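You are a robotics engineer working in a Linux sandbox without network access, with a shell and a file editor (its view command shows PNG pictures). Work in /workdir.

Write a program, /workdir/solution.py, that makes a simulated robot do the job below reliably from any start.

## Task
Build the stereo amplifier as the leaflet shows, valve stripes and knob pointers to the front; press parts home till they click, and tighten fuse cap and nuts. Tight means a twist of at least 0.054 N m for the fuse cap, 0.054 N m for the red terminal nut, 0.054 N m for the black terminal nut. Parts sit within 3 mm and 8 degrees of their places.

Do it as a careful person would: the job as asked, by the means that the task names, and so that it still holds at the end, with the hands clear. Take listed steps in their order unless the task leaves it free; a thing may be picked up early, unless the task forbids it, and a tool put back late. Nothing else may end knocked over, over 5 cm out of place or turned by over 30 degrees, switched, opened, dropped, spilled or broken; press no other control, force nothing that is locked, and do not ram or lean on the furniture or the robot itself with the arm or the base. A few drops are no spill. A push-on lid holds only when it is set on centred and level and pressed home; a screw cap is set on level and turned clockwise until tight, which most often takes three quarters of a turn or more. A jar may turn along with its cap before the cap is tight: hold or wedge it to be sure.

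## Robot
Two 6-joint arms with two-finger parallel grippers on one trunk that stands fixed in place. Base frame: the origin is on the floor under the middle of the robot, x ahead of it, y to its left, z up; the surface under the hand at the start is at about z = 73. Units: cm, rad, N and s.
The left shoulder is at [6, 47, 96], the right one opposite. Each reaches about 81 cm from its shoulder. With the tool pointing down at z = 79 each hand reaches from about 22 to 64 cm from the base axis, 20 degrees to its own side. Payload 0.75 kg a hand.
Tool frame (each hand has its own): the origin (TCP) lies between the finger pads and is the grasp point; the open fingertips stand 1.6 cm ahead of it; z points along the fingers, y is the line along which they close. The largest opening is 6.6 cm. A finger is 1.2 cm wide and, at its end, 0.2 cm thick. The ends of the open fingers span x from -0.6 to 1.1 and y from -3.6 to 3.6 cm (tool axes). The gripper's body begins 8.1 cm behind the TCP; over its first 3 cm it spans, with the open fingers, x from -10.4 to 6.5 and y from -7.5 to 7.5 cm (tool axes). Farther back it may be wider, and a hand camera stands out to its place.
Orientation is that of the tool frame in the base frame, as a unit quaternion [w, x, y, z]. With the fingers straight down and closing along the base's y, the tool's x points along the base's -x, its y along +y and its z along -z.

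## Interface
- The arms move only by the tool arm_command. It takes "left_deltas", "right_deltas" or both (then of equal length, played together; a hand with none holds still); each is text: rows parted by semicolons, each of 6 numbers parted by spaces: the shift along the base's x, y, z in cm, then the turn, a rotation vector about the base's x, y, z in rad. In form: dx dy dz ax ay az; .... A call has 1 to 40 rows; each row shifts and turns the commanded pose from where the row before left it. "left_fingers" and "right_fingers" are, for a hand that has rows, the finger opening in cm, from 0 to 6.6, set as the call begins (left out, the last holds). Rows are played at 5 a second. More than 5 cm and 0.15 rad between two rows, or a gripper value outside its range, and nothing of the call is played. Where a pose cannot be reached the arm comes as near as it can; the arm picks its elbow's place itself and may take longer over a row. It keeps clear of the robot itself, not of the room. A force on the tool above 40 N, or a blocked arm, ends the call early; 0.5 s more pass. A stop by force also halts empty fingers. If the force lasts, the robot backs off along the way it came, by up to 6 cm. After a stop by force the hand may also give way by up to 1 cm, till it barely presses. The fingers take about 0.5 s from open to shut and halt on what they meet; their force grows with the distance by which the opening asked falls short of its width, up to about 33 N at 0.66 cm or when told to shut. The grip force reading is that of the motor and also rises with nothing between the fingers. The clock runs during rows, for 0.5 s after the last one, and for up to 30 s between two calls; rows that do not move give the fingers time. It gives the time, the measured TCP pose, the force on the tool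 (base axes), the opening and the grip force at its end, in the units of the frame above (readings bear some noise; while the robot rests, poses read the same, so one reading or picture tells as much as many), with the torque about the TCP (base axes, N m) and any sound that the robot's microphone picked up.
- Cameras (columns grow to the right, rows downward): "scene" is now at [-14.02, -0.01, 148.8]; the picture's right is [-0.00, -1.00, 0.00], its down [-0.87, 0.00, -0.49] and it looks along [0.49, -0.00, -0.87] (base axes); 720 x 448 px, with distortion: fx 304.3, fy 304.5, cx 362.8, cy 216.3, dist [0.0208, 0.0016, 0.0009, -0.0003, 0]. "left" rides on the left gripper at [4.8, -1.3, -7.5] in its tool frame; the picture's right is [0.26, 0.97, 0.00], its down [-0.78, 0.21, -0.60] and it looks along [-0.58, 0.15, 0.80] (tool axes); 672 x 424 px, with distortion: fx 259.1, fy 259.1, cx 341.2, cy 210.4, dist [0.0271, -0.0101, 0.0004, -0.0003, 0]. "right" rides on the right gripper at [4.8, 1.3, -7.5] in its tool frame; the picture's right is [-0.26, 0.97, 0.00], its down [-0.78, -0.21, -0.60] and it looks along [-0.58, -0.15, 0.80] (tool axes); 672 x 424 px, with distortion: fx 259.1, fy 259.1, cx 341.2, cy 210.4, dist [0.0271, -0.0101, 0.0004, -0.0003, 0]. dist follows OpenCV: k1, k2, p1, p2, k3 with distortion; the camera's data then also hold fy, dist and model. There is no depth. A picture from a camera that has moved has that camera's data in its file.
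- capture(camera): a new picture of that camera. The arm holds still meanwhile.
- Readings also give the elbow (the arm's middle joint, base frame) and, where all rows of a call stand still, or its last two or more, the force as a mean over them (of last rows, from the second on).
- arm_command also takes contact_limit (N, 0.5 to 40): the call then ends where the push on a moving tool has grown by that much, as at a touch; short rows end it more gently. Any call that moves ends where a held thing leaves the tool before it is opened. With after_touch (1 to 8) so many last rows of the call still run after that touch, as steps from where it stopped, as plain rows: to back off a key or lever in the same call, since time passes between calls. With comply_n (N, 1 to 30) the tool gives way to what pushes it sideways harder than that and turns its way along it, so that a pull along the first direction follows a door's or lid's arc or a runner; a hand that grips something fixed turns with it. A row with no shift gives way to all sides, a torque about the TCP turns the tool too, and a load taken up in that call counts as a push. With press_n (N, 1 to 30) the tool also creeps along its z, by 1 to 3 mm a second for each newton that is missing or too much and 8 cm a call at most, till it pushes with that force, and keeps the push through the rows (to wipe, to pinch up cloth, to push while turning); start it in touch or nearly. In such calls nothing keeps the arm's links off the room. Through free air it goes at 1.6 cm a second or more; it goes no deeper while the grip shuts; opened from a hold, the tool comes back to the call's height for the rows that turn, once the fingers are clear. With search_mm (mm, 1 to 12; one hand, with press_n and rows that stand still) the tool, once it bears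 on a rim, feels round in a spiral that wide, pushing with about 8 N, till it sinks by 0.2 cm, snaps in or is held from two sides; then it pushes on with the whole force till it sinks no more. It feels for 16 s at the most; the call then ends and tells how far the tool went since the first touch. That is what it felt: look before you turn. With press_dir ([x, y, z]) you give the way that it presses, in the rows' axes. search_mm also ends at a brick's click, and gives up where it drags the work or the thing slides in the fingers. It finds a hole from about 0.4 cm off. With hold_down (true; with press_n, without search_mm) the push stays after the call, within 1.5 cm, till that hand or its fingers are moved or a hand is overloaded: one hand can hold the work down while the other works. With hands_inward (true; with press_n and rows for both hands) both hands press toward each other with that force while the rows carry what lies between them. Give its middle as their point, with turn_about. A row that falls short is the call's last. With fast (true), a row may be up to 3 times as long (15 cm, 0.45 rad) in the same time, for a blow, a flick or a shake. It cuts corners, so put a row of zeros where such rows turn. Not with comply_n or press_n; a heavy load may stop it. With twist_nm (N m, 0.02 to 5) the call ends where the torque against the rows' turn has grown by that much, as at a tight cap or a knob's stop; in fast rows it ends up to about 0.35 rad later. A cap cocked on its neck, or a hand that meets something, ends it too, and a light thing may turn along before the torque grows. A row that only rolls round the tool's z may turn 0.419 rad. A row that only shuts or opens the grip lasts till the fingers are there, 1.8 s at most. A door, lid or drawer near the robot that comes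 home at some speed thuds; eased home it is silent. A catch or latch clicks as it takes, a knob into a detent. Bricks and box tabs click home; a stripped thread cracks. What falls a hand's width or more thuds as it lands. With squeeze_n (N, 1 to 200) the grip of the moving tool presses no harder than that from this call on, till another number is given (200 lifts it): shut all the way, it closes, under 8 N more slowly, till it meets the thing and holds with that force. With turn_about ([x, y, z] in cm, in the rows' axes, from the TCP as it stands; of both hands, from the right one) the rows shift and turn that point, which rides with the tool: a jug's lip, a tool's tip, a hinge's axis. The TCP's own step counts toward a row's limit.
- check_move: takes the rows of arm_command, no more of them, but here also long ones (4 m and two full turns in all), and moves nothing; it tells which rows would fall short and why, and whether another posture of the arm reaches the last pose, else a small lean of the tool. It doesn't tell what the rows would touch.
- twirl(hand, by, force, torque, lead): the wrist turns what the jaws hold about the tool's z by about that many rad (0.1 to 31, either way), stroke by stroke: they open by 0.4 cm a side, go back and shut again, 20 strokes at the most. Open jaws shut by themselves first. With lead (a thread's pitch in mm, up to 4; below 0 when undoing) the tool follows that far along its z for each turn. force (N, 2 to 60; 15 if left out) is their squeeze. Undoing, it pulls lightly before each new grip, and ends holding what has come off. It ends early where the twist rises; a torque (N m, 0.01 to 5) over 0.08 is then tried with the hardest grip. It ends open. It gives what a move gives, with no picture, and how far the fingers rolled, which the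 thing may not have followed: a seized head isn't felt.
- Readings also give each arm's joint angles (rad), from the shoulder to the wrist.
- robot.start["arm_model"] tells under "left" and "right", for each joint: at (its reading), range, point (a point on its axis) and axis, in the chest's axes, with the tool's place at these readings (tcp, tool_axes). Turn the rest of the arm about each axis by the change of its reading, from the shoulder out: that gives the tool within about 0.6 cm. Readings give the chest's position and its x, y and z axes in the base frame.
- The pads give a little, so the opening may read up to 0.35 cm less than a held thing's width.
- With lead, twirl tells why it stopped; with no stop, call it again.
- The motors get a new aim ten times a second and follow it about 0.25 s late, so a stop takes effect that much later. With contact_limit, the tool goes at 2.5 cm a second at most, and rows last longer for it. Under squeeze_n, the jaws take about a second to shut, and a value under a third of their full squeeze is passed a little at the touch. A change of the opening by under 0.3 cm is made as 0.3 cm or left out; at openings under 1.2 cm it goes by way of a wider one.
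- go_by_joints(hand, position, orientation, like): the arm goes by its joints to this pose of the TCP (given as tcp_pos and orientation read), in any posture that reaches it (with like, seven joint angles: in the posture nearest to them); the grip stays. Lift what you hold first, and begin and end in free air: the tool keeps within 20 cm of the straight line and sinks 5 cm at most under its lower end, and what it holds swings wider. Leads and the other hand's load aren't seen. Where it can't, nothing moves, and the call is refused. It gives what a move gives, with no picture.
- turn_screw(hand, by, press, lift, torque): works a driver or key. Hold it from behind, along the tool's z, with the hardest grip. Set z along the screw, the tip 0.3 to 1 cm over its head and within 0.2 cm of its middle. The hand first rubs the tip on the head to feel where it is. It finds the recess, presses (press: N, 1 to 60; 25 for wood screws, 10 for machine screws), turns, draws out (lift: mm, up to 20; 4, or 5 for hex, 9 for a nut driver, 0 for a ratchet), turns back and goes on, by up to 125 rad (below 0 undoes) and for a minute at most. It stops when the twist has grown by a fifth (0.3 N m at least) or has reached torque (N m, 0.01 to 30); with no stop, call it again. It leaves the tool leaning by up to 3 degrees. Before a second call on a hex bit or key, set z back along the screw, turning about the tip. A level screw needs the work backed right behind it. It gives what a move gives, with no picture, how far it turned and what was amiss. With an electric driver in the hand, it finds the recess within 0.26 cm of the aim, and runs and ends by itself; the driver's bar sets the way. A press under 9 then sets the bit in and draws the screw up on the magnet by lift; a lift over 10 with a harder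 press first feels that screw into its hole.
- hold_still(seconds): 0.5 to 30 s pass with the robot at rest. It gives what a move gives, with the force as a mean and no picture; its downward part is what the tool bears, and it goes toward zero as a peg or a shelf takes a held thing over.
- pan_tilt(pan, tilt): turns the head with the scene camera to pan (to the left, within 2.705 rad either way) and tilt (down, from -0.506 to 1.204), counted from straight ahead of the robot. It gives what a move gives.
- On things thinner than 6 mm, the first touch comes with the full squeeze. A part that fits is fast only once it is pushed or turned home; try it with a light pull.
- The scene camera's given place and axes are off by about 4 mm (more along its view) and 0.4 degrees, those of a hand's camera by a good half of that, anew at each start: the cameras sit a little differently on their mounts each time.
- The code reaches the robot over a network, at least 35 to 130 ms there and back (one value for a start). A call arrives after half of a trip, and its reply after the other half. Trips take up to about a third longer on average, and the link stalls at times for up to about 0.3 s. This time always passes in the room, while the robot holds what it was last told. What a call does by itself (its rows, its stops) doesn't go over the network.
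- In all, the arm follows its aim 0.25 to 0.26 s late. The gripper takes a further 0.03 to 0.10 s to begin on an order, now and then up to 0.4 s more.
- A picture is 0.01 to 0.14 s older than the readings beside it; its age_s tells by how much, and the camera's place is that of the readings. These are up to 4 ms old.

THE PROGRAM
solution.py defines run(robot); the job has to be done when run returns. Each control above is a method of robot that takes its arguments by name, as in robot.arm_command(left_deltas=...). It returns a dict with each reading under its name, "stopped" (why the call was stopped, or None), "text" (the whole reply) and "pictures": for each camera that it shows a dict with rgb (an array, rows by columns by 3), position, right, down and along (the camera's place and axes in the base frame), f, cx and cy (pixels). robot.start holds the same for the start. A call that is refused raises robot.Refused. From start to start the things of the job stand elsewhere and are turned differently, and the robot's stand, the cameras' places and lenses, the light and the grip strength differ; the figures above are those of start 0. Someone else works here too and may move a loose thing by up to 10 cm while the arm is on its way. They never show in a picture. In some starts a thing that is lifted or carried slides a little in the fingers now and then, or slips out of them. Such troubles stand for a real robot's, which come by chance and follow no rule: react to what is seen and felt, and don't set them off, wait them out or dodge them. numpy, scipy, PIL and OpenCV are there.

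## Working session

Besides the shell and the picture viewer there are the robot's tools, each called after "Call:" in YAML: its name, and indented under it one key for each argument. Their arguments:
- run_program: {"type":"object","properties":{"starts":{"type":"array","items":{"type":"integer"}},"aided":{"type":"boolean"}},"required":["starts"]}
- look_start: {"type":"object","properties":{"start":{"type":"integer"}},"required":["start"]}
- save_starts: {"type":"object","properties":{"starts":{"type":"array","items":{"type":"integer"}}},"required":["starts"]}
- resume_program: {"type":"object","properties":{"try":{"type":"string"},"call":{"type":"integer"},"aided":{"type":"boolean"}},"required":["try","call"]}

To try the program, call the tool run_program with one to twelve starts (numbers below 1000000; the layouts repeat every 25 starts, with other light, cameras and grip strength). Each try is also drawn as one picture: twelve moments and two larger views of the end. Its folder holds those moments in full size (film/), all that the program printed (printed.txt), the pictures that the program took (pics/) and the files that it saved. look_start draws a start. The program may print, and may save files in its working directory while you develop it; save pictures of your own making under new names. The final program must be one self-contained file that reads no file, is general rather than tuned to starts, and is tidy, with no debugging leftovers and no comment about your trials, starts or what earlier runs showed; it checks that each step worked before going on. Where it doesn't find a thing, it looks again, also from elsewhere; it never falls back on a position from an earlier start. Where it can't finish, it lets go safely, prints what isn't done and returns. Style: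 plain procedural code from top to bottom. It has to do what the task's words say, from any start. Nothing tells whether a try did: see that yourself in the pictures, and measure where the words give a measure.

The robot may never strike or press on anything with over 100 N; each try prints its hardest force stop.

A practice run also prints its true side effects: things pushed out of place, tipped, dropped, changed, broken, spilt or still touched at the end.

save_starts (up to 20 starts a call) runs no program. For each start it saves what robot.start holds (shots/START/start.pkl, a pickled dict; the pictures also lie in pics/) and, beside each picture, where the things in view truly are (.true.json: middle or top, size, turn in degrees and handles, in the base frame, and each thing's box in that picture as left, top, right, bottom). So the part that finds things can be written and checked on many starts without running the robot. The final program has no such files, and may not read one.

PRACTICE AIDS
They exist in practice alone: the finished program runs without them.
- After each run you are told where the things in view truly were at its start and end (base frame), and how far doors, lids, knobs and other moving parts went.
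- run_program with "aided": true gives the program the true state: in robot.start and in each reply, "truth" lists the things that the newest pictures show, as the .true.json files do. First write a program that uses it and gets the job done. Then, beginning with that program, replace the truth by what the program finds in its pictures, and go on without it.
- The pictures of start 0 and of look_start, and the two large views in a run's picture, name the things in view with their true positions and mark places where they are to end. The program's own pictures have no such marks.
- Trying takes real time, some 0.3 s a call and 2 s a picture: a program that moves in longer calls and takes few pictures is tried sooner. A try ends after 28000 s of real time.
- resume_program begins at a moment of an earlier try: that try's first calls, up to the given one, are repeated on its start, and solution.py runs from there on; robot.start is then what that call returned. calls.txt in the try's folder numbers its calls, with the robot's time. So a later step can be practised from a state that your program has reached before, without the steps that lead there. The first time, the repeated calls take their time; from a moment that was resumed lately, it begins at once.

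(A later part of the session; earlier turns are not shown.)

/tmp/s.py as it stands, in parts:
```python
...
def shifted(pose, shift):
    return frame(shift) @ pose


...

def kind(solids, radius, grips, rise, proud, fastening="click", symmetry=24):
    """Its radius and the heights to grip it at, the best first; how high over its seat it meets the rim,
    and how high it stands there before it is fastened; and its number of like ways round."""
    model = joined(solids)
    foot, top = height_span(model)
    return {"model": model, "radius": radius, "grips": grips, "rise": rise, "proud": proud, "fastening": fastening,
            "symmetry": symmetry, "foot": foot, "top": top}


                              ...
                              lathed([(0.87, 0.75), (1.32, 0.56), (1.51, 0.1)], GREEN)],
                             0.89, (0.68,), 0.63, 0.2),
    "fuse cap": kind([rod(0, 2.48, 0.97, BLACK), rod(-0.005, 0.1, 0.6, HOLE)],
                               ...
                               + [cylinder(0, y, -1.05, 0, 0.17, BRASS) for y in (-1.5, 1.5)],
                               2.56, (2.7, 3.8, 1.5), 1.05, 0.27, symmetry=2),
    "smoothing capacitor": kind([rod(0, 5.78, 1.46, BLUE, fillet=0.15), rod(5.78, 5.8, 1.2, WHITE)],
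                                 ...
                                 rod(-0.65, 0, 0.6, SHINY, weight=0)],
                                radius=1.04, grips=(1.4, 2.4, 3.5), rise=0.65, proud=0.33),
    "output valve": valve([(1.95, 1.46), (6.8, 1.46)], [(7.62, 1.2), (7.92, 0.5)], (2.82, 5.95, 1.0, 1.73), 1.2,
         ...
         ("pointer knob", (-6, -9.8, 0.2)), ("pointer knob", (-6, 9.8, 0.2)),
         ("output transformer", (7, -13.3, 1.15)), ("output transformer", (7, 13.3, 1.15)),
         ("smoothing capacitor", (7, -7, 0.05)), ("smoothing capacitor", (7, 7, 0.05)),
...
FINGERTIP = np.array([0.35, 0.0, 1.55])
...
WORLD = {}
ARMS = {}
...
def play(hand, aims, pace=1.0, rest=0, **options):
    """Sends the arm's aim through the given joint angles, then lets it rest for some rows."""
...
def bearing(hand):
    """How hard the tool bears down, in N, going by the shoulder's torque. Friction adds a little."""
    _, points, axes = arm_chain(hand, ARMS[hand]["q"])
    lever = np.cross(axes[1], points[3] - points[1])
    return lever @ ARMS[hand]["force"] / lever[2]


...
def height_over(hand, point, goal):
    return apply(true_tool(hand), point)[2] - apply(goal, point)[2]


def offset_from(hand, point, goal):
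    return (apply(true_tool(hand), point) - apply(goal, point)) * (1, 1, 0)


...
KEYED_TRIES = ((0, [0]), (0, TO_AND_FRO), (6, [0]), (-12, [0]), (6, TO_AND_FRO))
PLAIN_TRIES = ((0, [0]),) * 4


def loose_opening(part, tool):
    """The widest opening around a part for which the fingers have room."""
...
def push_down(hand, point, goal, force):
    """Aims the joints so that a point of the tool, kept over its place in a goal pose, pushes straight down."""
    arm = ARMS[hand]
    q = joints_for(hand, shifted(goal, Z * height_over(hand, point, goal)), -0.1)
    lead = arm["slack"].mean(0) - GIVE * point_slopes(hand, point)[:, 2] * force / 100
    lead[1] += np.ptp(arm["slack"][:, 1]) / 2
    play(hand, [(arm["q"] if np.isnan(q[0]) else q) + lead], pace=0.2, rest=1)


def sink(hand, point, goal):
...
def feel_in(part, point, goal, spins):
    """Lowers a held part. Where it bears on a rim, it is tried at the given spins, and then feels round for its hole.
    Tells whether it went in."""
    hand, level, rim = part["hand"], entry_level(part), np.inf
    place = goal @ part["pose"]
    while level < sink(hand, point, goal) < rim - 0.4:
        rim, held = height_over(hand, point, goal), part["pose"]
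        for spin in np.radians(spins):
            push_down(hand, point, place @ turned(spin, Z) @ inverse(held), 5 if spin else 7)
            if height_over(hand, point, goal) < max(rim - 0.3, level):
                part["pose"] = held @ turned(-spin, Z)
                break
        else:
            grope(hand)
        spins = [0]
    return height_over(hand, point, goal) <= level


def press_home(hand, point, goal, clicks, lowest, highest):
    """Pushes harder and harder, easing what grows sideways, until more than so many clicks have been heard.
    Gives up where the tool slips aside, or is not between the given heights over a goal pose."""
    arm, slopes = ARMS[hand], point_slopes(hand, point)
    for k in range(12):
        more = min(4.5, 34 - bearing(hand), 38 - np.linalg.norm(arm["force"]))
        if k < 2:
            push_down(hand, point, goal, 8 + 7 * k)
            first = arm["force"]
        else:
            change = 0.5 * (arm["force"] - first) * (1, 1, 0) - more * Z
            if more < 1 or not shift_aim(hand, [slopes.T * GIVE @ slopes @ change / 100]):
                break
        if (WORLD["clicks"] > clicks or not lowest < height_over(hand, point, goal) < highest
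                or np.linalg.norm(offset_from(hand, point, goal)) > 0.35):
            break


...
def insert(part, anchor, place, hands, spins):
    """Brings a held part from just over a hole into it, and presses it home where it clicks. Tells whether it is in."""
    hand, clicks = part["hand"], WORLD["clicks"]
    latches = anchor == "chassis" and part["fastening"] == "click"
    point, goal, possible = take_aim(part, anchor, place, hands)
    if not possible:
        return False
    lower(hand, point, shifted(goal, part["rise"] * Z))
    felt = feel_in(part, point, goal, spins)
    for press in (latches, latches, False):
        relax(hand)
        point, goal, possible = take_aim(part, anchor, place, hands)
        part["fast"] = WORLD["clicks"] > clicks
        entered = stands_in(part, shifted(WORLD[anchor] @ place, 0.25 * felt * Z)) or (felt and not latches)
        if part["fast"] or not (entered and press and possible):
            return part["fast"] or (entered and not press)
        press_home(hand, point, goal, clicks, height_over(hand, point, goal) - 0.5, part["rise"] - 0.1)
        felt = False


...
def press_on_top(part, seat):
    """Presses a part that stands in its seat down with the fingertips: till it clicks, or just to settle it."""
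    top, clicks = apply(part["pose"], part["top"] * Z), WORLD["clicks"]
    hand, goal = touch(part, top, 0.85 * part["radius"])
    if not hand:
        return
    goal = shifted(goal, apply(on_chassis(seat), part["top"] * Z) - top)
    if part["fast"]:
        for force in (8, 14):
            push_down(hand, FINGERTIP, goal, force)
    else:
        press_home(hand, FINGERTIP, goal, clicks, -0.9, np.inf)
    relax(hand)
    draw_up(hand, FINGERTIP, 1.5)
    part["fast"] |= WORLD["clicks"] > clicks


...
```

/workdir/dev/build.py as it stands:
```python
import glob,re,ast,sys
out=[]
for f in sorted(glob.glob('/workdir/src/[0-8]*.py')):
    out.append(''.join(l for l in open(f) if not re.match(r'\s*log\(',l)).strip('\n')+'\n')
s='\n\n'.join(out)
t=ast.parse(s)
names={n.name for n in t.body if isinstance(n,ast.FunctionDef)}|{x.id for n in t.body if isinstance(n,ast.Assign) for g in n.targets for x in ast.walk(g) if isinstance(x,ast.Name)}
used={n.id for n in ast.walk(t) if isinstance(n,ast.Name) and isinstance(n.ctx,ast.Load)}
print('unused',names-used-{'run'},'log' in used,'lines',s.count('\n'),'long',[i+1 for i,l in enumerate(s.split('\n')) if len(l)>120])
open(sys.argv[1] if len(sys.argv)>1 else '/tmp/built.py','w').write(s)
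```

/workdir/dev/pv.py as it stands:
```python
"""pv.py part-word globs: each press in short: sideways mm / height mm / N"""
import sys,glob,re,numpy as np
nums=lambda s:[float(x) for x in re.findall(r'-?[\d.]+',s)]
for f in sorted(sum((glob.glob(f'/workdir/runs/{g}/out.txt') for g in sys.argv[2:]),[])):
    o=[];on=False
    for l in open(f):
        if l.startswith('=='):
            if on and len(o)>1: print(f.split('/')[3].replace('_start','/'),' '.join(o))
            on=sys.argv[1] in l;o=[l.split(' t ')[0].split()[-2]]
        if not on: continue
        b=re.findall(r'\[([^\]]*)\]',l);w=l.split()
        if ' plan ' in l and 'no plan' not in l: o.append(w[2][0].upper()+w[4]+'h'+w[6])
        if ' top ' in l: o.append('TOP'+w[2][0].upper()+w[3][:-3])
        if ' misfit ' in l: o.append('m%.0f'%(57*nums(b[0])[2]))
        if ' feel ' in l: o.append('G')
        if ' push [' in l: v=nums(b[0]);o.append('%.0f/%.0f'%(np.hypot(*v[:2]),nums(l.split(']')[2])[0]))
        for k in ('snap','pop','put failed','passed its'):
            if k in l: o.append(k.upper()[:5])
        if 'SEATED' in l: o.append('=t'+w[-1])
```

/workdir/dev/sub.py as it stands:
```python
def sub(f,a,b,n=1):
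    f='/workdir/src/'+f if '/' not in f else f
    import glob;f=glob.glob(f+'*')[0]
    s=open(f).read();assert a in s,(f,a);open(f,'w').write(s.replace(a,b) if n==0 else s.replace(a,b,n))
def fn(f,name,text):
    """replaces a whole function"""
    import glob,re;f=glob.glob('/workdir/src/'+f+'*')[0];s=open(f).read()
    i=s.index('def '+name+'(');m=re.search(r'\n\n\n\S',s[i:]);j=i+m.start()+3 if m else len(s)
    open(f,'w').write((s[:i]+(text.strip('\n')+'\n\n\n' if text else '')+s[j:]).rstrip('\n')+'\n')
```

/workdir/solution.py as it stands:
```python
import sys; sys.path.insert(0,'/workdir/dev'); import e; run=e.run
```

```bash
cd /workdir/dev; cp -r ../src src_031; cat > /tmp/ed.py <<'E'
import sys;sys.path.insert(0,'/workdir/dev')
from sub import *
fn('65','press_home','''
def press_home(hand, point, goal, clicks, forces, heights, leeway):
    """Pushes harder and harder until more than so many clicks have been heard, and leans against any slipping.
    Gives up where the tool is not between the given heights over a goal pose, or has slipped too far aside."""
    aim = goal
    for force in forces:
        played = push_down(hand, point, aim, force)
        aside = offset_from(hand, point, goal)
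        log("push", hand, point, goal, bearing(hand))
        if (WORLD["clicks"] > clicks or not played or np.linalg.norm(ARMS[hand]["force"]) > 34
                or not heights[0] < height_over(hand, point, goal) < heights[1] or np.linalg.norm(aside) > leeway):
            break
        aim = shifted(aim, -0.6 * aside)
''')
sub('65','''    play(hand, [(arm["q"] if np.isnan(q[0]) else q) + lead], pace=0.2, rest=1)
    log("push", hand, point, goal, bearing(hand))
''','''    return not play(hand, [(arm["q"] if np.isnan(q[0]) else q) + lead], pace=0.2, rest=1)["cut short"]
''')
sub('65','''pushes straight down."""''','''pushes straight down.
    Tells whether that was played to its end."""''')
sub('65',''' 5 if spin else 7)
''',''' 5 if spin else 7)
            log("push", hand, point, goal, bearing(hand))
''')
sub('65','''        press_home(hand, point, goal, clicks, height_over(hand, point, goal) - 0.5, part["rise"] - 0.1)
''','''        heights = height_over(hand, point, goal) - 0.5, part["rise"] - 0.1
        press_home(hand, point, goal, clicks, PUSHES[:part["pushes"]], heights, 0.3)
''')
sub('65','''    if part["fast"]:
        for force in (8, 14):
            push_down(hand, FINGERTIP, goal, force)
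    else:
        press_home(hand, FINGERTIP, goal, clicks, -0.9, np.inf)
''','''    press_home(hand, FINGERTIP, goal, clicks, PUSHES[:2] if part["fast"] else PUSHES, (-0.9, np.inf),
               0.3 + 0.06 * part["top"])
''')
sub('65','''PLAIN_TRIES = ((0, [0]),) * 4
''','''PLAIN_TRIES = ((0, [0]),) * 4
# The pushes, in N, with which a part is pressed home.
PUSHES = (8, 14, 19, 23, 26, 29, 31)
''')
sub('42','''fastening="click", symmetry=24):''','''fastening="click", symmetry=24, pushes=5):''')
sub('42','''    and how high it stands there before it is fastened; and its number of like ways round."""''','''    and how high it stands there before it is fastened; its number of like ways round;
    and how many ever harder pushes it takes while it is held by its sides."""''')
sub('42','''"symmetry": symmetry, "foot"''','''"symmetry": symmetry, "pushes": pushes, "foot"''')
sub('42','rise=0.65, proud=0.33)','rise=0.65, proud=0.33, pushes=1)')
sub('42','0.89, (0.68,), 0.63, 0.2)','0.89, (0.68,), 0.63, 0.2, pushes=3)')
sub('42','(2.7, 3.8, 1.5), 1.05, 0.27,','(2.7, 3.8, 1.5), 0.92, 0.16,')
sub('42','13.3, 1.15))','13.3, 1.28))',0)
E
python /tmp/ed.py; python build.py /tmp/s.py; echo "import sys; sys.path.insert(0,'/workdir/dev'); import e; e.ONLY[:]=[11,12,15]; run=e.run" > /workdir/solution.py
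```

```text
unused set() False lines 2305 long []
```

Call:
run_program:
  starts: [17,61,15,7]
  aided: true

```text
start 17: the program ran to its end; ended at 1234 s after 703 calls; force stops 0; side effects: none; picture: runs/032_start17/film.png
truly, at the start (base frame, cm): cartridge fuse middle [60.7, -35.5, 75.6], turned -90.0 degrees; output valve middle [60.7, 39.0, 78.9], turned -115.0 degrees; rectifier valve middle [60.7, 24.0, 79.4], turned -70.0 degrees; output valve middle [60.7, 31.5, 78.9], turned -55.0 degrees; small driver valve middle [60.7, -23.0, 77.3], turned -75.0 degrees; valve shield middle [42.0, -23.8, 75.4], turned -16.0 degrees; smoothing capacitor middle [40.3, 5.4, 75.5], turned -79.0 degrees; output transformer middle [43.6, 41.4, 76.6], turned 27.0 degrees; pointer knob middle [42.7, 33.5, 75.0], turned -50.0 degrees; small driver valve middle [60.7, -29.5, 77.3], turned -120.0 degrees; valve shield middle [55.3, -30.6, 75.4], turned -147.0 degrees; smoothing capacitor middle [40.5, 19.4, 75.5], turned -53.0 degrees; output transformer middle [33.2, -24.6, 76.3], turned 180.0 degrees; pointer knob middle [42.7, 25.5, 75.0], turned -145.0 degrees; red terminal nut middle [53.6, -22.0, 74.8], turned 72.0 degrees; black terminal nut middle [41.8, -45.1, 73.8], turned -103.0 degrees
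truly, at the end (base frame, cm): cartridge fuse middle [60.7, -35.5, 75.6], turned -90.0 degrees; output valve middle [60.7, 39.0, 78.9], turned -115.0 degrees; rectifier valve middle [60.7, 24.0, 79.4], turned -70.0 degrees; output valve middle [53.4, -10.5, 84.0], turned -90.0 degrees; small driver valve middle [50.8, 5.2, 82.3], turned -92.0 degrees; valve shield middle [42.0, -23.8, 75.4], turned -16.0 degrees; smoothing capacitor middle [40.3, 5.4, 75.5], turned -79.0 degrees; output transformer middle [43.6, 41.4, 76.6], turned 28.0 degrees; pointer knob middle [42.7, 33.5, 75.0], turned -50.0 degrees; small driver valve middle [50.8, -5.3, 82.3], turned -90.0 degrees; valve shield middle [55.3, -30.6, 75.4], turned -147.0 degrees; smoothing capacitor middle [40.5, 19.4, 75.5], turned -53.0 degrees; output transformer middle [33.0, -24.6, 76.3], turned 180.0 degrees; pointer knob middle [42.7, 25.5, 75.0], turned -145.0 degrees; red terminal nut middle [53.6, -22.0, 74.8], turned 72.0 degrees; black terminal nut middle [41.8, -45.1, 73.8], turned -103.0 degrees

start 61: the program ran to its end; ended at 1996 s after 1280 calls; force stops 0; side effects: none; picture: runs/032_start61/film.png
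truly, at the start (base frame, cm): cartridge fuse middle [60.7, -35.5, 75.6], turned -90.0 degrees; output valve middle [60.7, 39.0, 78.9], turned -115.0 degrees; rectifier valve middle [60.7, 24.0, 79.4], turned -70.0 degrees; output valve middle [60.7, 31.5, 78.9], turned -55.0 degrees; small driver valve middle [60.7, -23.0, 77.3], turned -75.0 degrees; valve shield middle [42.3, -8.2, 75.4], turned 0.0 degrees; smoothing capacitor middle [39.4, 12.0, 75.5], turned -35.0 degrees; output transformer middle [33.6, 36.7, 76.4], turned 180.0 degrees; pointer knob middle [42.7, 33.5, 75.0], turned -50.0 degrees; small driver valve middle [60.7, -29.5, 77.3], turned -120.0 degrees; valve shield middle [39.8, -20.4, 75.4], turned -3.0 degrees; smoothing capacitor middle [40.3, 18.9, 75.5], turned -121.0 degrees; output transformer middle [49.5, -46.3, 76.2], turned -90.0 degrees; pointer knob middle [42.7, 25.5, 75.0], turned -145.0 degrees; red terminal nut middle [49.8, -31.9, 74.8], turned 86.0 degrees; black terminal nut middle [40.1, -47.3, 73.8], turned 99.0 degrees
truly, at the end (base frame, cm): cartridge fuse middle [60.7, -35.5, 75.6], turned -90.0 degrees; output valve middle [60.7, 39.0, 78.9], turned -115.0 degrees; rectifier valve middle [60.7, 24.0, 79.4], turned -70.0 degrees; output valve middle [53.4, -10.5, 84.0], turned -90.0 degrees; small driver valve middle [50.8, 5.3, 82.4], turned -90.0 degrees; valve shield middle [42.3, -8.2, 75.4], turned 0.0 degrees; smoothing capacitor middle [39.4, 12.1, 75.5], turned -35.0 degrees; output transformer middle [33.0, 36.9, 76.2], turned 180.0 degrees; pointer knob middle [42.8, 33.5, 75.0], turned -50.0 degrees; small driver valve middle [50.9, -5.3, 82.3], turned -87.0 degrees; valve shield middle [39.8,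 -20.4, 75.4], turned -3.0 degrees; smoothing capacitor middle [40.3, 18.9, 75.5], turned -121.0 degrees; output transformer middle [49.7, -46.7, 76.2], turned -73.0 degrees; pointer knob middle [42.7, 25.5, 75.0], turned -145.0 degrees; red terminal nut middle [49.8, -31.9, 74.8], turned 86.0 degrees; black terminal nut middle [40.1, -47.3, 73.8], turned 99.0 degrees

start 15: the program ran to its end; ended at 1775 s after 1036 calls; force stops 0; side effects: none; picture: runs/032_start15/film.png
truly, at the start (base frame, cm): cartridge fuse middle [45.7, -25.5, 75.6], turned -90.0 degrees; output valve middle [45.7, 49.0, 78.9], turned -115.0 degrees; rectifier valve middle [45.7, 34.0, 79.4], turned -70.0 degrees; output valve middle [45.7, 41.5, 78.9], turned -55.0 degrees; small driver valve middle [45.7, -13.0, 77.3], turned -75.0 degrees; valve shield middle [27.9, -10.7, 75.4], turned -91.0 degrees; smoothing capacitor middle [32.6, 41.1, 75.5], turned -88.0 degrees; output transformer middle [34.8, 52.1, 76.9], turned -16.0 degrees; pointer knob middle [26.1, 45.3, 75.0], turned 77.0 degrees; small driver valve middle [45.7, -19.5, 77.3], turned -120.0 degrees; valve shield middle [26.1, -5.1, 75.4], turned -15.0 degrees; smoothing capacitor middle [36.4, 35.6, 75.5], turned 66.0 degrees; output transformer middle [49.3, -37.3, 76.1], turned -83.0 degrees; pointer knob middle [27.7, 35.5, 75.0], turned -145.0 degrees; red terminal nut middle [24.1, -26.0, 74.8], turned -84.0 degrees; black terminal nut middle [23.2, -21.3, 74.8], turned -158.0 degrees
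truly, at the end (base frame, cm): output valve middle [45.7, 48.9, 78.9], turned -115.0 degrees; rectifier valve middle [45.7, 33.9, 79.4], turned -70.0 degrees; output valve middle [38.4, -0.6, 84.0], turned -90.0 degrees; small driver valve middle [35.8, 15.2, 82.3], turned -90.0 degrees; valve shield middle [27.9, -10.8, 75.4], turned -91.0 degrees; smoothing capacitor middle [32.6, 41.0, 75.5], turned -88.0 degrees; output transformer middle [34.9, 52.1, 76.9], turned -14.0 degrees; pointer knob middle [26.1, 45.2, 75.0], turned 77.0 degrees; small driver valve middle [35.8, 4.7, 82.3], turned -89.0 degrees; valve shield middle [26.1, -5.2, 75.4], turned -15.0 degrees; smoothing capacitor middle [36.4, 35.5, 75.5], turned 66.0 degrees; output transformer middle [49.2, -37.2, 75.6], turned 95.0 degrees; pointer knob middle [27.7, 35.4, 75.0], turned -145.0 degrees; red terminal nut middle [24.1, -26.1, 74.8], turned -84.0 degrees; black terminal nut middle [23.2, -21.4, 74.8], turned -158.0 degrees; fuse cap middle [32.5, -13.2, 75.0], turned 25.0 degrees

start 7: the program ran to its end; ended at 955 s after 555 calls; force stops 0; side effects: none; picture: runs/032_start7/film.png
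truly, at the start (base frame, cm): cartridge fuse middle [60.7, -35.5, 75.6], turned -90.0 degrees; output valve middle [60.7, 39.0, 78.9], turned -115.0 degrees; rectifier valve middle [60.7, 24.0, 79.4], turned -70.0 degrees; output valve middle [60.7, 31.5, 78.9], turned -55.0 degrees; small driver valve middle [60.7, -23.0, 77.3], turned -75.0 degrees; valve shield middle [53.0, -22.4, 75.4], turned 83.0 degrees; smoothing capacitor middle [53.9, 30.9, 75.5], turned 50.0 degrees; output transformer middle [52.1, 42.7, 76.7], turned 90.0 degrees; pointer knob middle [42.7, 33.5, 75.0], turned -50.0 degrees; small driver valve middle [60.7, -29.5, 77.3], turned -120.0 degrees; valve shield middle [54.8, -30.5, 75.4], turned 41.0 degrees; smoothing capacitor middle [52.0, 24.2, 75.5], turned -7.0 degrees; output transformer middle [40.4, -41.8, 76.6], turned -98.0 degrees; pointer knob middle [42.7, 25.5, 75.0], turned -145.0 degrees; red terminal nut middle [47.1, -28.2, 74.8], turned -69.0 degrees; black terminal nut middle [48.3, -47.3, 73.8], turned -64.0 degrees
truly, at the end (base frame, cm): cartridge fuse middle [60.7, -35.5, 75.6], turned -90.0 degrees; output valve middle [60.7, 39.0, 78.9], turned -115.0 degrees; rectifier valve middle [60.7, 24.0, 79.4], turned -70.0 degrees; output valve middle [53.4, -10.5, 84.0], turned -90.0 degrees; small driver valve middle [50.7, 5.3, 82.3], turned -87.0 degrees; valve shield middle [53.3, -22.1, 75.4], turned 52.0 degrees; smoothing capacitor middle [54.1, 31.1, 75.5], turned 55.0 degrees; output transformer middle [52.1, 42.9, 76.7], turned 90.0 degrees; pointer knob middle [42.7, 33.5, 75.0], turned -50.0 degrees; small driver valve middle [50.8, -5.3, 82.4], turned -87.0 degrees; valve shield middle [54.9,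 -30.5, 75.4], turned 13.0 degrees; smoothing capacitor middle [52.1, 24.2, 75.5], turned -8.0 degrees; output transformer middle [40.4, -41.8, 76.6], turned -99.0 degrees; pointer knob middle [42.7, 25.5, 75.0], turned -145.0 degrees; red terminal nut middle [47.1, -28.2, 74.8], turned -69.0 degrees; black terminal nut middle [48.3, -47.3, 73.8], turned -64.0 degrees
```

```bash
cd /workdir; python dev/pv.py valve '032*' | cut -c1-900
```

```text
032/15 5.3 R-35h1.1 0/15 G m3 SNAP 0/14 m1 =t1
032/15 -5.3 R-15h1.0 0/13 m1 0/12 m0 0/9 m1 L0h1.0 1/16 G m2 1/12 1/12 1/13 1/11 1/12 1/11 1/12 1/9 1/10 G m1 1/15 G m2 1/16 G m2 1/15 1/14 1/14 1/14 1/11 1/9 1/9 1/9 1/16 G m1 PUT F L0h1.0 1/14 G m6 0/13 0/14 0/12 0/13 0/11 1/9 1/12 1/12 1/10 G m2 1/16 G m1 1/15 G m1 2/13 1/14 1/15 1/14 2/14 1/10 1/12 1/10 2/15 G m2 PUT F L0h1.0 1/9 G m1 1/18 1/16 1/16 1/14 1/15 1/13 1/11 1/14 1/18 G m3 1/11 G m5 1/16 G m2 1/13 1/19 1/18 1/18 1/12 1/17 1/16 1/15 1/19 G m4 PUT F L-15h1.0 1/12 m1 1/12 m1 1/12 m1 TOPL0 0/8 2/15 SNAP 3/20 =t2
032/15 -10.5 L-15h4.1 m1 0/9 SNAP 1/16 m1 =t0
032/17 5.3 R-35h1.1 0/8 m1 1/10 m3 0/10 0/8 0/8 0/8 0/11 m1 1/11 m1 0/9 G m10 PUT F m1 R35h1.1 0/10 m1 0/10 m1 0/8 m2 1/9 0/6 1/6 2/10 m4 0/11 m1 1/16 SNAP m2 =t2
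032/17 -5.3 R-15h1.0 0/11 m1 1/9 m1 0/9 m1 R-25h1.0 0/11 G m5 SNAP 0/9 m1 =t1
032/17 -10.5 L-60h4.3 m1 0/12 SNAP 1/15 m1 =t0
032/61 5.3 R-35h1.1 0/10 m1 0/10 m1 1/8 m1 L-25h1.0 0/9 G m2 SNAP 0/9 m1 =t1
032/61 -5.3 R-15h1.0 0/7 G m3 0/13 m1 0/11 0/9 0/10 0/10 m1 0/11 m1 1/11 m0 0/9 m0 1/16 G m7 0/11 0/8 0/9 0/14 0/15 0/12 0/9 0/9 0/9 m2 0/13 m2 0/14 m3 R-25h1.0 1/10 G m2 0/12 m1 1/8 m1 1/9 m1 0/11 m1 0/10 m1 0/10 m1 0/10 m1 R-25h1.0 1/10 G m2 0/13 m1 0/12 m1 0/10 m1 0/10 m1 R-25h1.0 0/10 G m2 1/15 m1 1/13 m1 R-25h1.0 0/10 m1 0/11 m0 0/12 m1 R-25h1.0 0/8 G m1 0/9 m1 0/11 m1 0/9 G m2 0/12 G m6 1/9 m0 0/12 m0 0/13 m1 PUT F m1 2/12 m1 1/10 m1 R-53h1.2 m1 R25h1.0 0/11 G m7 SNAP 2/13 m2 =t2
032/61 -10.5 L-60h4.3 m1 0/12 SNAP 1/13 m0 =t0
032/7 5.3 R-35h1.1 1/8 G m11 PUT F m1 R45h1.1 2/11 G m12 PUT F R-60h1.2 0/11 m1 0/13 m1 0/11 1/8 1/8 m1 1/13 m1 1/13 m2 TOPL-15 SNAP 2/10 =t2
032/7 -5.3 R-25h1.0 0/10 G m1 1/9 0/12 m2 SNAP 1/8 m1 =t0
032/7 -10.5 L-60h4.3 3/7 m2 1/14 2/18 SNAP 2/19 m1 =t0
```

```bash
cd /workdir; cat solution.py; ls; ls runs | tail -8; wc -l src/*; cat src/65*.py
```

```text
import sys; sys.path.insert(0,'/workdir/dev'); import e; e.ONLY[:]=[11,12,15]; run=e.run
dev
mont.py
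pics
runs
shots
solution.py
src
start0
tab.py
031_start34
031_start37
031_start38
031_start61
032_start15
032_start17
032_start61
032_start7
     8 src/00_head.py
   105 src/10_geometry.py
    54 src/20_camera.py
   237 src/30_solids.py
    69 src/40_bench.py
   145 src/42_parts.py
    46 src/45_gripper.py
   212 src/50_arms.py
   149 src/52_paths.py
   226 src/55_locate.py
   114 src/56_fit.py
   148 src/58_find.py
    52 src/59_survey.py
   146 src/60_plan.py
   103 src/62_inspect.py
   327 src/65_handle.py
    45 src/67_screw.py
   108 src/80_job.py
  2294 total
# ---------------------------------------------------------------------------
# Taking, placing and pressing parts.
# ---------------------------------------------------------------------------

# The tries to get a keyed part in, in degrees: how far it is turned beforehand, and its spins on the rim.
TO_AND_FRO = (0, 4, 8, 12, 0, -4, -8, -12, 0)
KEYED_TRIES = ((0, [0]), (0, TO_AND_FRO), (6, [0]), (-12, [0]), (6, TO_AND_FRO))
PLAIN_TRIES = ((0, [0]),) * 4
# The pushes, in N, with which a part is pressed home.
PUSHES = (8, 14, 19, 23, 26, 29, 31)


def loose_opening(part, tool):
    """The widest opening around a part for which the fingers have room."""
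    if part["width"] > 5:
        openings = np.linspace(WIDE_OPEN, part["width"] + 0.6, 3)
    else:
        openings = part["width"] + np.array([1.5, 1.1, 0.85, 0.6])
    spare = hand_room(obstacles(part), np.array([tool] * len(openings)), openings)
    return openings[np.argmax(np.minimum(spare + 0.2, (openings - part["width"]) / 2))]


def grips(hand, part):
    return -0.45 < ARMS[hand]["opening"] - part["width"] < 0.35 and ARMS[hand]["opening"] > 0.25


def clearing_height(part, tool):
    """How far a tool must rise for its fingertips to be above a part, and for the hand to have some room."""
    top = height_span(placed(part["model"], part_pose(part)))[1]
    heights = max(top - apply(tool, FINGERTIP)[2], 0) + np.arange(0.9, 6.5, 0.5)
    spare = hand_room(obstacles(part), np.array([shifted(tool, z * way_up(tool)) for z in heights]),
                      np.full(len(heights), part["width"] + 1))
    return heights[np.argmax(np.minimum(spare, 0.6) - 0.02 * heights)]


def joints_over(hand, tool, height):
    """Joint readings for the given height over a tool pose, or for as much of it as is within reach."""
    heights = np.linspace(height, 0.3 * height, 12)
    q = joints_for(hand, np.array([shifted(tool, z * way_up(tool)) for z in heights]), 0.02)
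    return q[np.argmax(np.isfinite(q[:, 0]))]


def come_down(hand, goal, height):
    """Brings the tool straight down until it is the given height over a goal pose."""
    heights = np.linspace(true_tool(hand)[2, 3] - goal[2, 3], height, 3)[1:]
    path = joints_for(hand, np.array([shifted(goal, z * Z) for z in heights]), 0)
    return np.isfinite(path).all() and not drive(hand, list(path), pace=0.3, rest=2)["cut short"]


def reach_round(part, hand, grasp):
    """Brings the open fingers round a part, after a last look that it is still there. Tells whether they are."""
    goal, point = part["pose"] @ grasp, pinch_point(part)
    above = joints_over(hand, goal, max(clearing_height(part, goal), 2.2))
    if not (make_way(hand) and travel(hand, above, loose_opening(part, goal))):
        return False
    views = [take_view(hand)]
    pose, match = refit(part, views, np.array([0.15, 0.15, 0.03, 0.003, 0.003, 0.03]))
    log("before", part, pose, views, match)
    if match < 0.25:
        return False
    part["pose"], goal = pose, pose @ grasp
    lower(hand, point, goal)
    log("hover", hand, point, goal, bearing(hand))
    if np.linalg.norm(offset_from(hand, point, goal)) < 0.3 and height_over(hand, point, goal) < 0.4:
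        return True
    draw_up(hand, point, clearing_height(part, true_tool(hand)))
    return False


def let_go(part, hand):
    part.update(pose=part_pose(part), hand=None)
    ARMS[hand]["load"] = None
    command(hand, [STILL] * 3, fingers=max(loose_opening(part, true_tool(hand)), ARMS[hand]["opening"] + 0.6))
    draw_up(hand, pinch_point(part), clearing_height(part, true_tool(hand)))


def pick_up(part, hand, grasp):
    """Takes a part and lifts it. Tells whether the hand holds it."""
    if not reach_round(part, hand, grasp):
        return False
    point, rim = pinch_point(part), rim_height(part, part["pose"])
    miss = apply(inverse(true_tool(hand)) @ part["pose"] @ grasp, point) - point
    command(hand, [STILL] * 4, fingers=0, squeeze_n=200)
    log("grip", miss, ARMS[hand]["opening"])
    if grips(hand, part):
        part.update(pose=shifted(inverse(grasp), miss * (1, 0, 1)), hand=hand, match=0)
        ARMS[hand]["load"] = part
        if draw_up(hand, apply(part["pose"], part["foot"] * Z), rim + 0.4, 30 if part["fast"] else 18):
            part["fast"] = False
            lift(hand, 3.0, rest=1)
            if grips(hand, part):
                return True
        relax(hand)
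    let_go(part, hand)
    return False


def relax(hand):
    """Takes all push off the tool."""
    play(hand, [ARMS[hand]["q"] + ARMS[hand]["slack"].mean(0)], pace=0.2, rest=1)


def push_down(hand, point, goal, force):
    """Aims the joints so that a point of the tool, kept over its place in a goal pose, pushes straight down.
    Tells whether that was played to its end."""
    arm = ARMS[hand]
    q = joints_for(hand, shifted(goal, Z * height_over(hand, point, goal)), -0.1)
    lead = arm["slack"].mean(0) - GIVE * point_slopes(hand, point)[:, 2] * force / 100
    lead[1] += np.ptp(arm["slack"][:, 1]) / 2
    return not play(hand, [(arm["q"] if np.isnan(q[0]) else q) + lead], pace=0.2, rest=1)["cut short"]


def sink(hand, point, goal):
    """Lowers a point of the tool straight down till it bears on something. Gives its height over a goal pose."""
    start, height = true_tool(hand), height_over(hand, point, goal)
    for _ in range(30):
        played = shift_aim(hand, [-0.4 * offset_from(hand, point, start) - (0.2 if height < 2 else 0.4) * Z])
        before, height = height, height_over(hand, point, goal)
        log("sink", hand, point, goal, bearing(hand))
        if not played or height < -0.5 or bearing(hand) > TOUCH + 20 * max(before - height, 0):
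            break
    return height


def grope(hand):
    """Feels round for a hole. As that leaves the arm's aim unknown, it is then set anew where the arm stands."""
    arm, robot = ARMS[hand], WORLD["robot"]
    command(hand, [STILL] * 5, press_n=6, press_dir=[0, 0, -1], search_mm=5)
    arm["aim"] = arm["q"] + arm["slack"].mean(0)
    pose = tool_pose(hand, arm["aim"])
    orientation = np.roll(Rotation.from_matrix(pose[:3, :3]).as_quat(), 1)
    if np.all((JOINT_LOW < arm["aim"]) & (arm["aim"] < JOINT_HIGH)):
        with contextlib.suppress(robot.Refused):
            note_readings(robot.go_by_joints(hand=hand, position=pose[:3, 3].tolist(), orientation=orientation.tolist(),
                                             like=np.insert(arm["aim"], 2, 0).tolist()))


def feel_in(part, point, goal, spins):
    """Lowers a held part. Where it bears on a rim, it is tried at the given spins, and then feels round for its hole.
    Tells whether it went in."""
    hand, level, rim = part["hand"], entry_level(part), np.inf
    place = goal @ part["pose"]
    while level < sink(hand, point, goal) < rim - 0.4:
        rim, held = height_over(hand, point, goal), part["pose"]
        for spin in np.radians(spins):
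            push_down(hand, point, place @ turned(spin, Z) @ inverse(held), 5 if spin else 7)
            log("push", hand, point, goal, bearing(hand))
            if height_over(hand, point, goal) < max(rim - 0.3, level):
                part["pose"] = held @ turned(-spin, Z)
                break
        else:
            grope(hand)
            log("feel", hand, point, goal, bearing(hand))
        spins = [0]
    return height_over(hand, point, goal) <= level


def press_home(hand, point, goal, clicks, forces, heights, leeway):
    """Pushes harder and harder until more than so many clicks have been heard, and leans against any slipping.
    Gives up where the tool is not between the given heights over a goal pose, or has slipped too far aside."""
    aim = goal
    for force in forces:
        played = push_down(hand, point, aim, force)
        aside = offset_from(hand, point, goal)
        log("push", hand, point, goal, bearing(hand))
        if (WORLD["clicks"] > clicks or not played or np.linalg.norm(ARMS[hand]["force"]) > 34
                or not heights[0] < height_over(hand, point, goal) < heights[1] or np.linalg.norm(aside) > leeway):
            break
        aim = shifted(aim, -0.6 * aside)


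def misfit(part, place):
    """How far a part is off a place sideways and upward, and by what angle."""
    pose = inverse(place) @ part_pose(part)
    angles = [np.linalg.norm(rotvec(pose @ turned(spin, Z))) for spin in SPINS[::len(SPINS) // part["symmetry"]]]
    angle = min(angles) if part["symmetry"] <= 2 else np.arccos(np.clip(pose[2, 2], -1, 1))
    return np.array([np.hypot(*pose[:2, 3]), pose[2, 3], angle])


def entry_level(part):
    """A part that is lower than this over its seat has gone in."""
    return min(part["proud"] + 0.38, (part["proud"] + part["rise"]) / 2)


def stands_in(part, place):
    return np.all(misfit(part, place) < (0.35, entry_level(part), 0.2))


def placeable(part, places):
    """For each place, whether a held part can be set down there as it now sits in the fingers."""
    tools = np.array(places) @ inverse(part["pose"])
    spare = hand_room(obstacles(part), tools, np.full(len(tools), part["width"] + 0.3))
    return np.isfinite(joints_for(part["hand"], tools, 0.02)[:, 0]) & (spare > -0.2)


def take_aim(part, anchor, place, hands):
    """Looks how a held part sits in the fingers. Gives its foot as a point of the tool, the tool's goal,
    if need be with the part a little turned or tilted, and whether the part is seen and the hand can get there."""
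    seen = measure_in_hand(part, [take_view(hand) for hand in hands])
    places = [WORLD[anchor] @ place @ turned(spin, Z) @ turned(tilt, part["pose"][1, :3])
              for tilt in (0, 0.035, -0.035, 0.07, -0.07)
              for spin in ((0, 0.1, -0.1, 0.2, -0.2) if part["symmetry"] > 2 else (0,))]
    possible = placeable(part, places)
    goal = places[np.argmax(possible)] @ inverse(part["pose"])
    return apply(part["pose"], part["foot"] * Z), goal, seen and possible.any()


def insert(part, anchor, place, hands, spins):
    """Brings a held part from just over a hole into it, and presses it home where it clicks. Tells whether it is in."""
    hand, clicks = part["hand"], WORLD["clicks"]
    latches = anchor == "chassis" and part["fastening"] == "click"
    point, goal, possible = take_aim(part, anchor, place, hands)
    if not possible:
        return False
    lower(hand, point, shifted(goal, part["rise"] * Z))
    log("hover", hand, point, goal, bearing(hand))
    felt = feel_in(part, point, goal, spins)
    for press in (latches, latches, False):
        relax(hand)
        point, goal, possible = take_aim(part, anchor, place, hands)
        part["fast"] = WORLD["clicks"] > clicks
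        entered = stands_in(part, shifted(WORLD[anchor] @ place, 0.25 * felt * Z)) or (felt and not latches)
        log("misfit", misfit(part, WORLD[anchor] @ place), felt, entered, part["fast"])
        if part["fast"] or not (entered and press and possible):
            return part["fast"] or (entered and not press)
        heights = height_over(hand, point, goal) - 0.5, part["rise"] - 0.1
        press_home(hand, point, goal, clicks, PUSHES[:part["pushes"]], heights, 0.3)
        felt = False


def put(part, place):
    """Sets a held part in a place. Tells whether it is there."""
    hand, rim = part["hand"], rim_height(part, place)
    anchor = "chassis" if place[2, 3] > WORLD["chassis"][2, 3] and rim else "bench"
    place, hands = inverse(WORLD[anchor]) @ place, [hand]
    point, goal, possible = take_aim(part, anchor, place, hands)
    if not (travel(hand, joints_over(hand, goal, rim + 2.0)) and grips(hand, part)):
        return False
    hands += [OTHER[hand]] * bool(rim and watch(part))
    for turn, spins in KEYED_TRIES if part["symmetry"] == 1 and anchor == "chassis" else PLAIN_TRIES:
        part["pose"] = part["pose"] @ turned(np.radians(turn), Z)
        point, goal, possible = take_aim(part, anchor, place, hands)
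        if not (grips(hand, part) and possible and come_down(hand, goal, rim + 1)):
            break
        if not rim:
            lower(hand, point, shifted(goal, 0.3 * Z))
            sink(hand, point, goal)
            relax(hand)
            return height_over(hand, point, goal) < 0.8
        if insert(part, anchor, place, hands, spins):
            return True
        draw_up(hand, point, rim + 1.8 - misfit(part, WORLD[anchor] @ place)[1])
    return False


def put_away(part, origin):
    """Puts a held part back where it came from, or else down wherever the hand can."""
    model, turn = obstacles(part), frame(turn=part_pose(part)[:3, :3])
    places = [origin] + [pose @ turned(spin, Z) for lying in (False, True)
                         for pose in resting_places(part, model, lying)
                         for spin in SPINS[::6 if part["symmetry"] == 2 else 1]
                         if abs((pose @ turned(spin, Z) @ inverse(part["pose"]))[2, 1]) < 0.3]
    places += [frame(on_bench((x, y, MAT_LEVEL - height_span(placed(part["model"], turn))[0]))[:3, 3]) @ turn
               for x, y in free_spots(part, model)]
    for place in np.array(places)[placeable(part, places)][:9:4]:
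        part["match"] = 0
        if not grips(part["hand"], part) or put(part, place):
            break
    let_go(part, part["hand"])


def transfer(part, move):
    """Carries out a planned move. Tells whether the part got to its place."""
    origin, part["width"], place, chassis = part["pose"], move["width"], move["place"], WORLD["chassis"]
    part["tried"].append(shifted(origin @ move["grasp"], -middle_of(part)))
    log("plan", move)
    if not pick_up(part, move["hand"], move["grasp"]):
        return False
    if not put(part, WORLD["chassis"] @ inverse(chassis) @ place if place[2, 3] > chassis[2, 3] else place):
        log("put failed")
        put_away(part, origin)
        return False
    let_go(part, move["hand"])
    part["tried"].clear()
    return True


def touch(part, spot, opening):
    """Sets the fingertips of a hand on a spot on top of a part. Gives that hand, if one can, and its pose there."""
    table = grasp_table([(0, rot(pitch * Y), opening, 6 - 6 * np.cos(pitch)) for pitch in PITCHES], FINGERTIP)
    costs = grasp_costs(dict(part, symmetry=1), frame(spot), table, obstacles(part), gaps=((0, 0),))
    k, row, spin = np.unravel_index(np.argmin(costs), costs.shape)
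    hand, goal = list(SIDE)[k], frame(spot) @ table["tool"][row, spin]
    if np.isinf(costs.min()) or not (make_way(hand) and travel(hand, joints_over(hand, goal, 2.0), opening)):
        return None, None
    log("top", hand, np.degrees(PITCHES[row]))
    take_view(hand)
    lower(hand, FINGERTIP, shifted(goal, 0.3 * Z))
    sink(hand, FINGERTIP, goal)
    return hand, goal


def press_on_top(part, seat):
    """Presses a part that stands in its seat down with the fingertips: till it clicks, or just to settle it."""
    top, clicks = apply(part["pose"], part["top"] * Z), WORLD["clicks"]
    hand, goal = touch(part, top, 0.85 * part["radius"])
    if not hand:
        return
    goal = shifted(goal, apply(on_chassis(seat), part["top"] * Z) - top)
    press_home(hand, FINGERTIP, goal, clicks, PUSHES[:2] if part["fast"] else PUSHES, (-0.9, np.inf),
               0.3 + 0.06 * part["top"])
    relax(hand)
    draw_up(hand, FINGERTIP, 1.5)
    part["fast"] |= WORLD["clicks"] > clicks


def roll_out(part):
    """With the fingertips on it, draws a part a little away from what hems it in."""
    middle = middle_of(part)
    ways = part["radius"] * np.array([rot(spin * Z) @ X for spin in SPINS])
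    way = ways[np.argmax(room(above_mat(obstacles(part)), np.insert(middle + ways, 3, 0, 1), 8))]
    top = np.r_[middle[:2], height_span(placed(part["model"], part["pose"]))[1]]
    hand, _ = touch(part, top - 0.35 * way, 0)
    if hand:
        for share in (0.1, 0.6, 1.1):
            shift_aim(hand, [(top + share * way - apply(true_tool(hand), FINGERTIP)) * (0.5, 0.5, 0)] * 2)
        draw_up(hand, FINGERTIP, 2.0)
```

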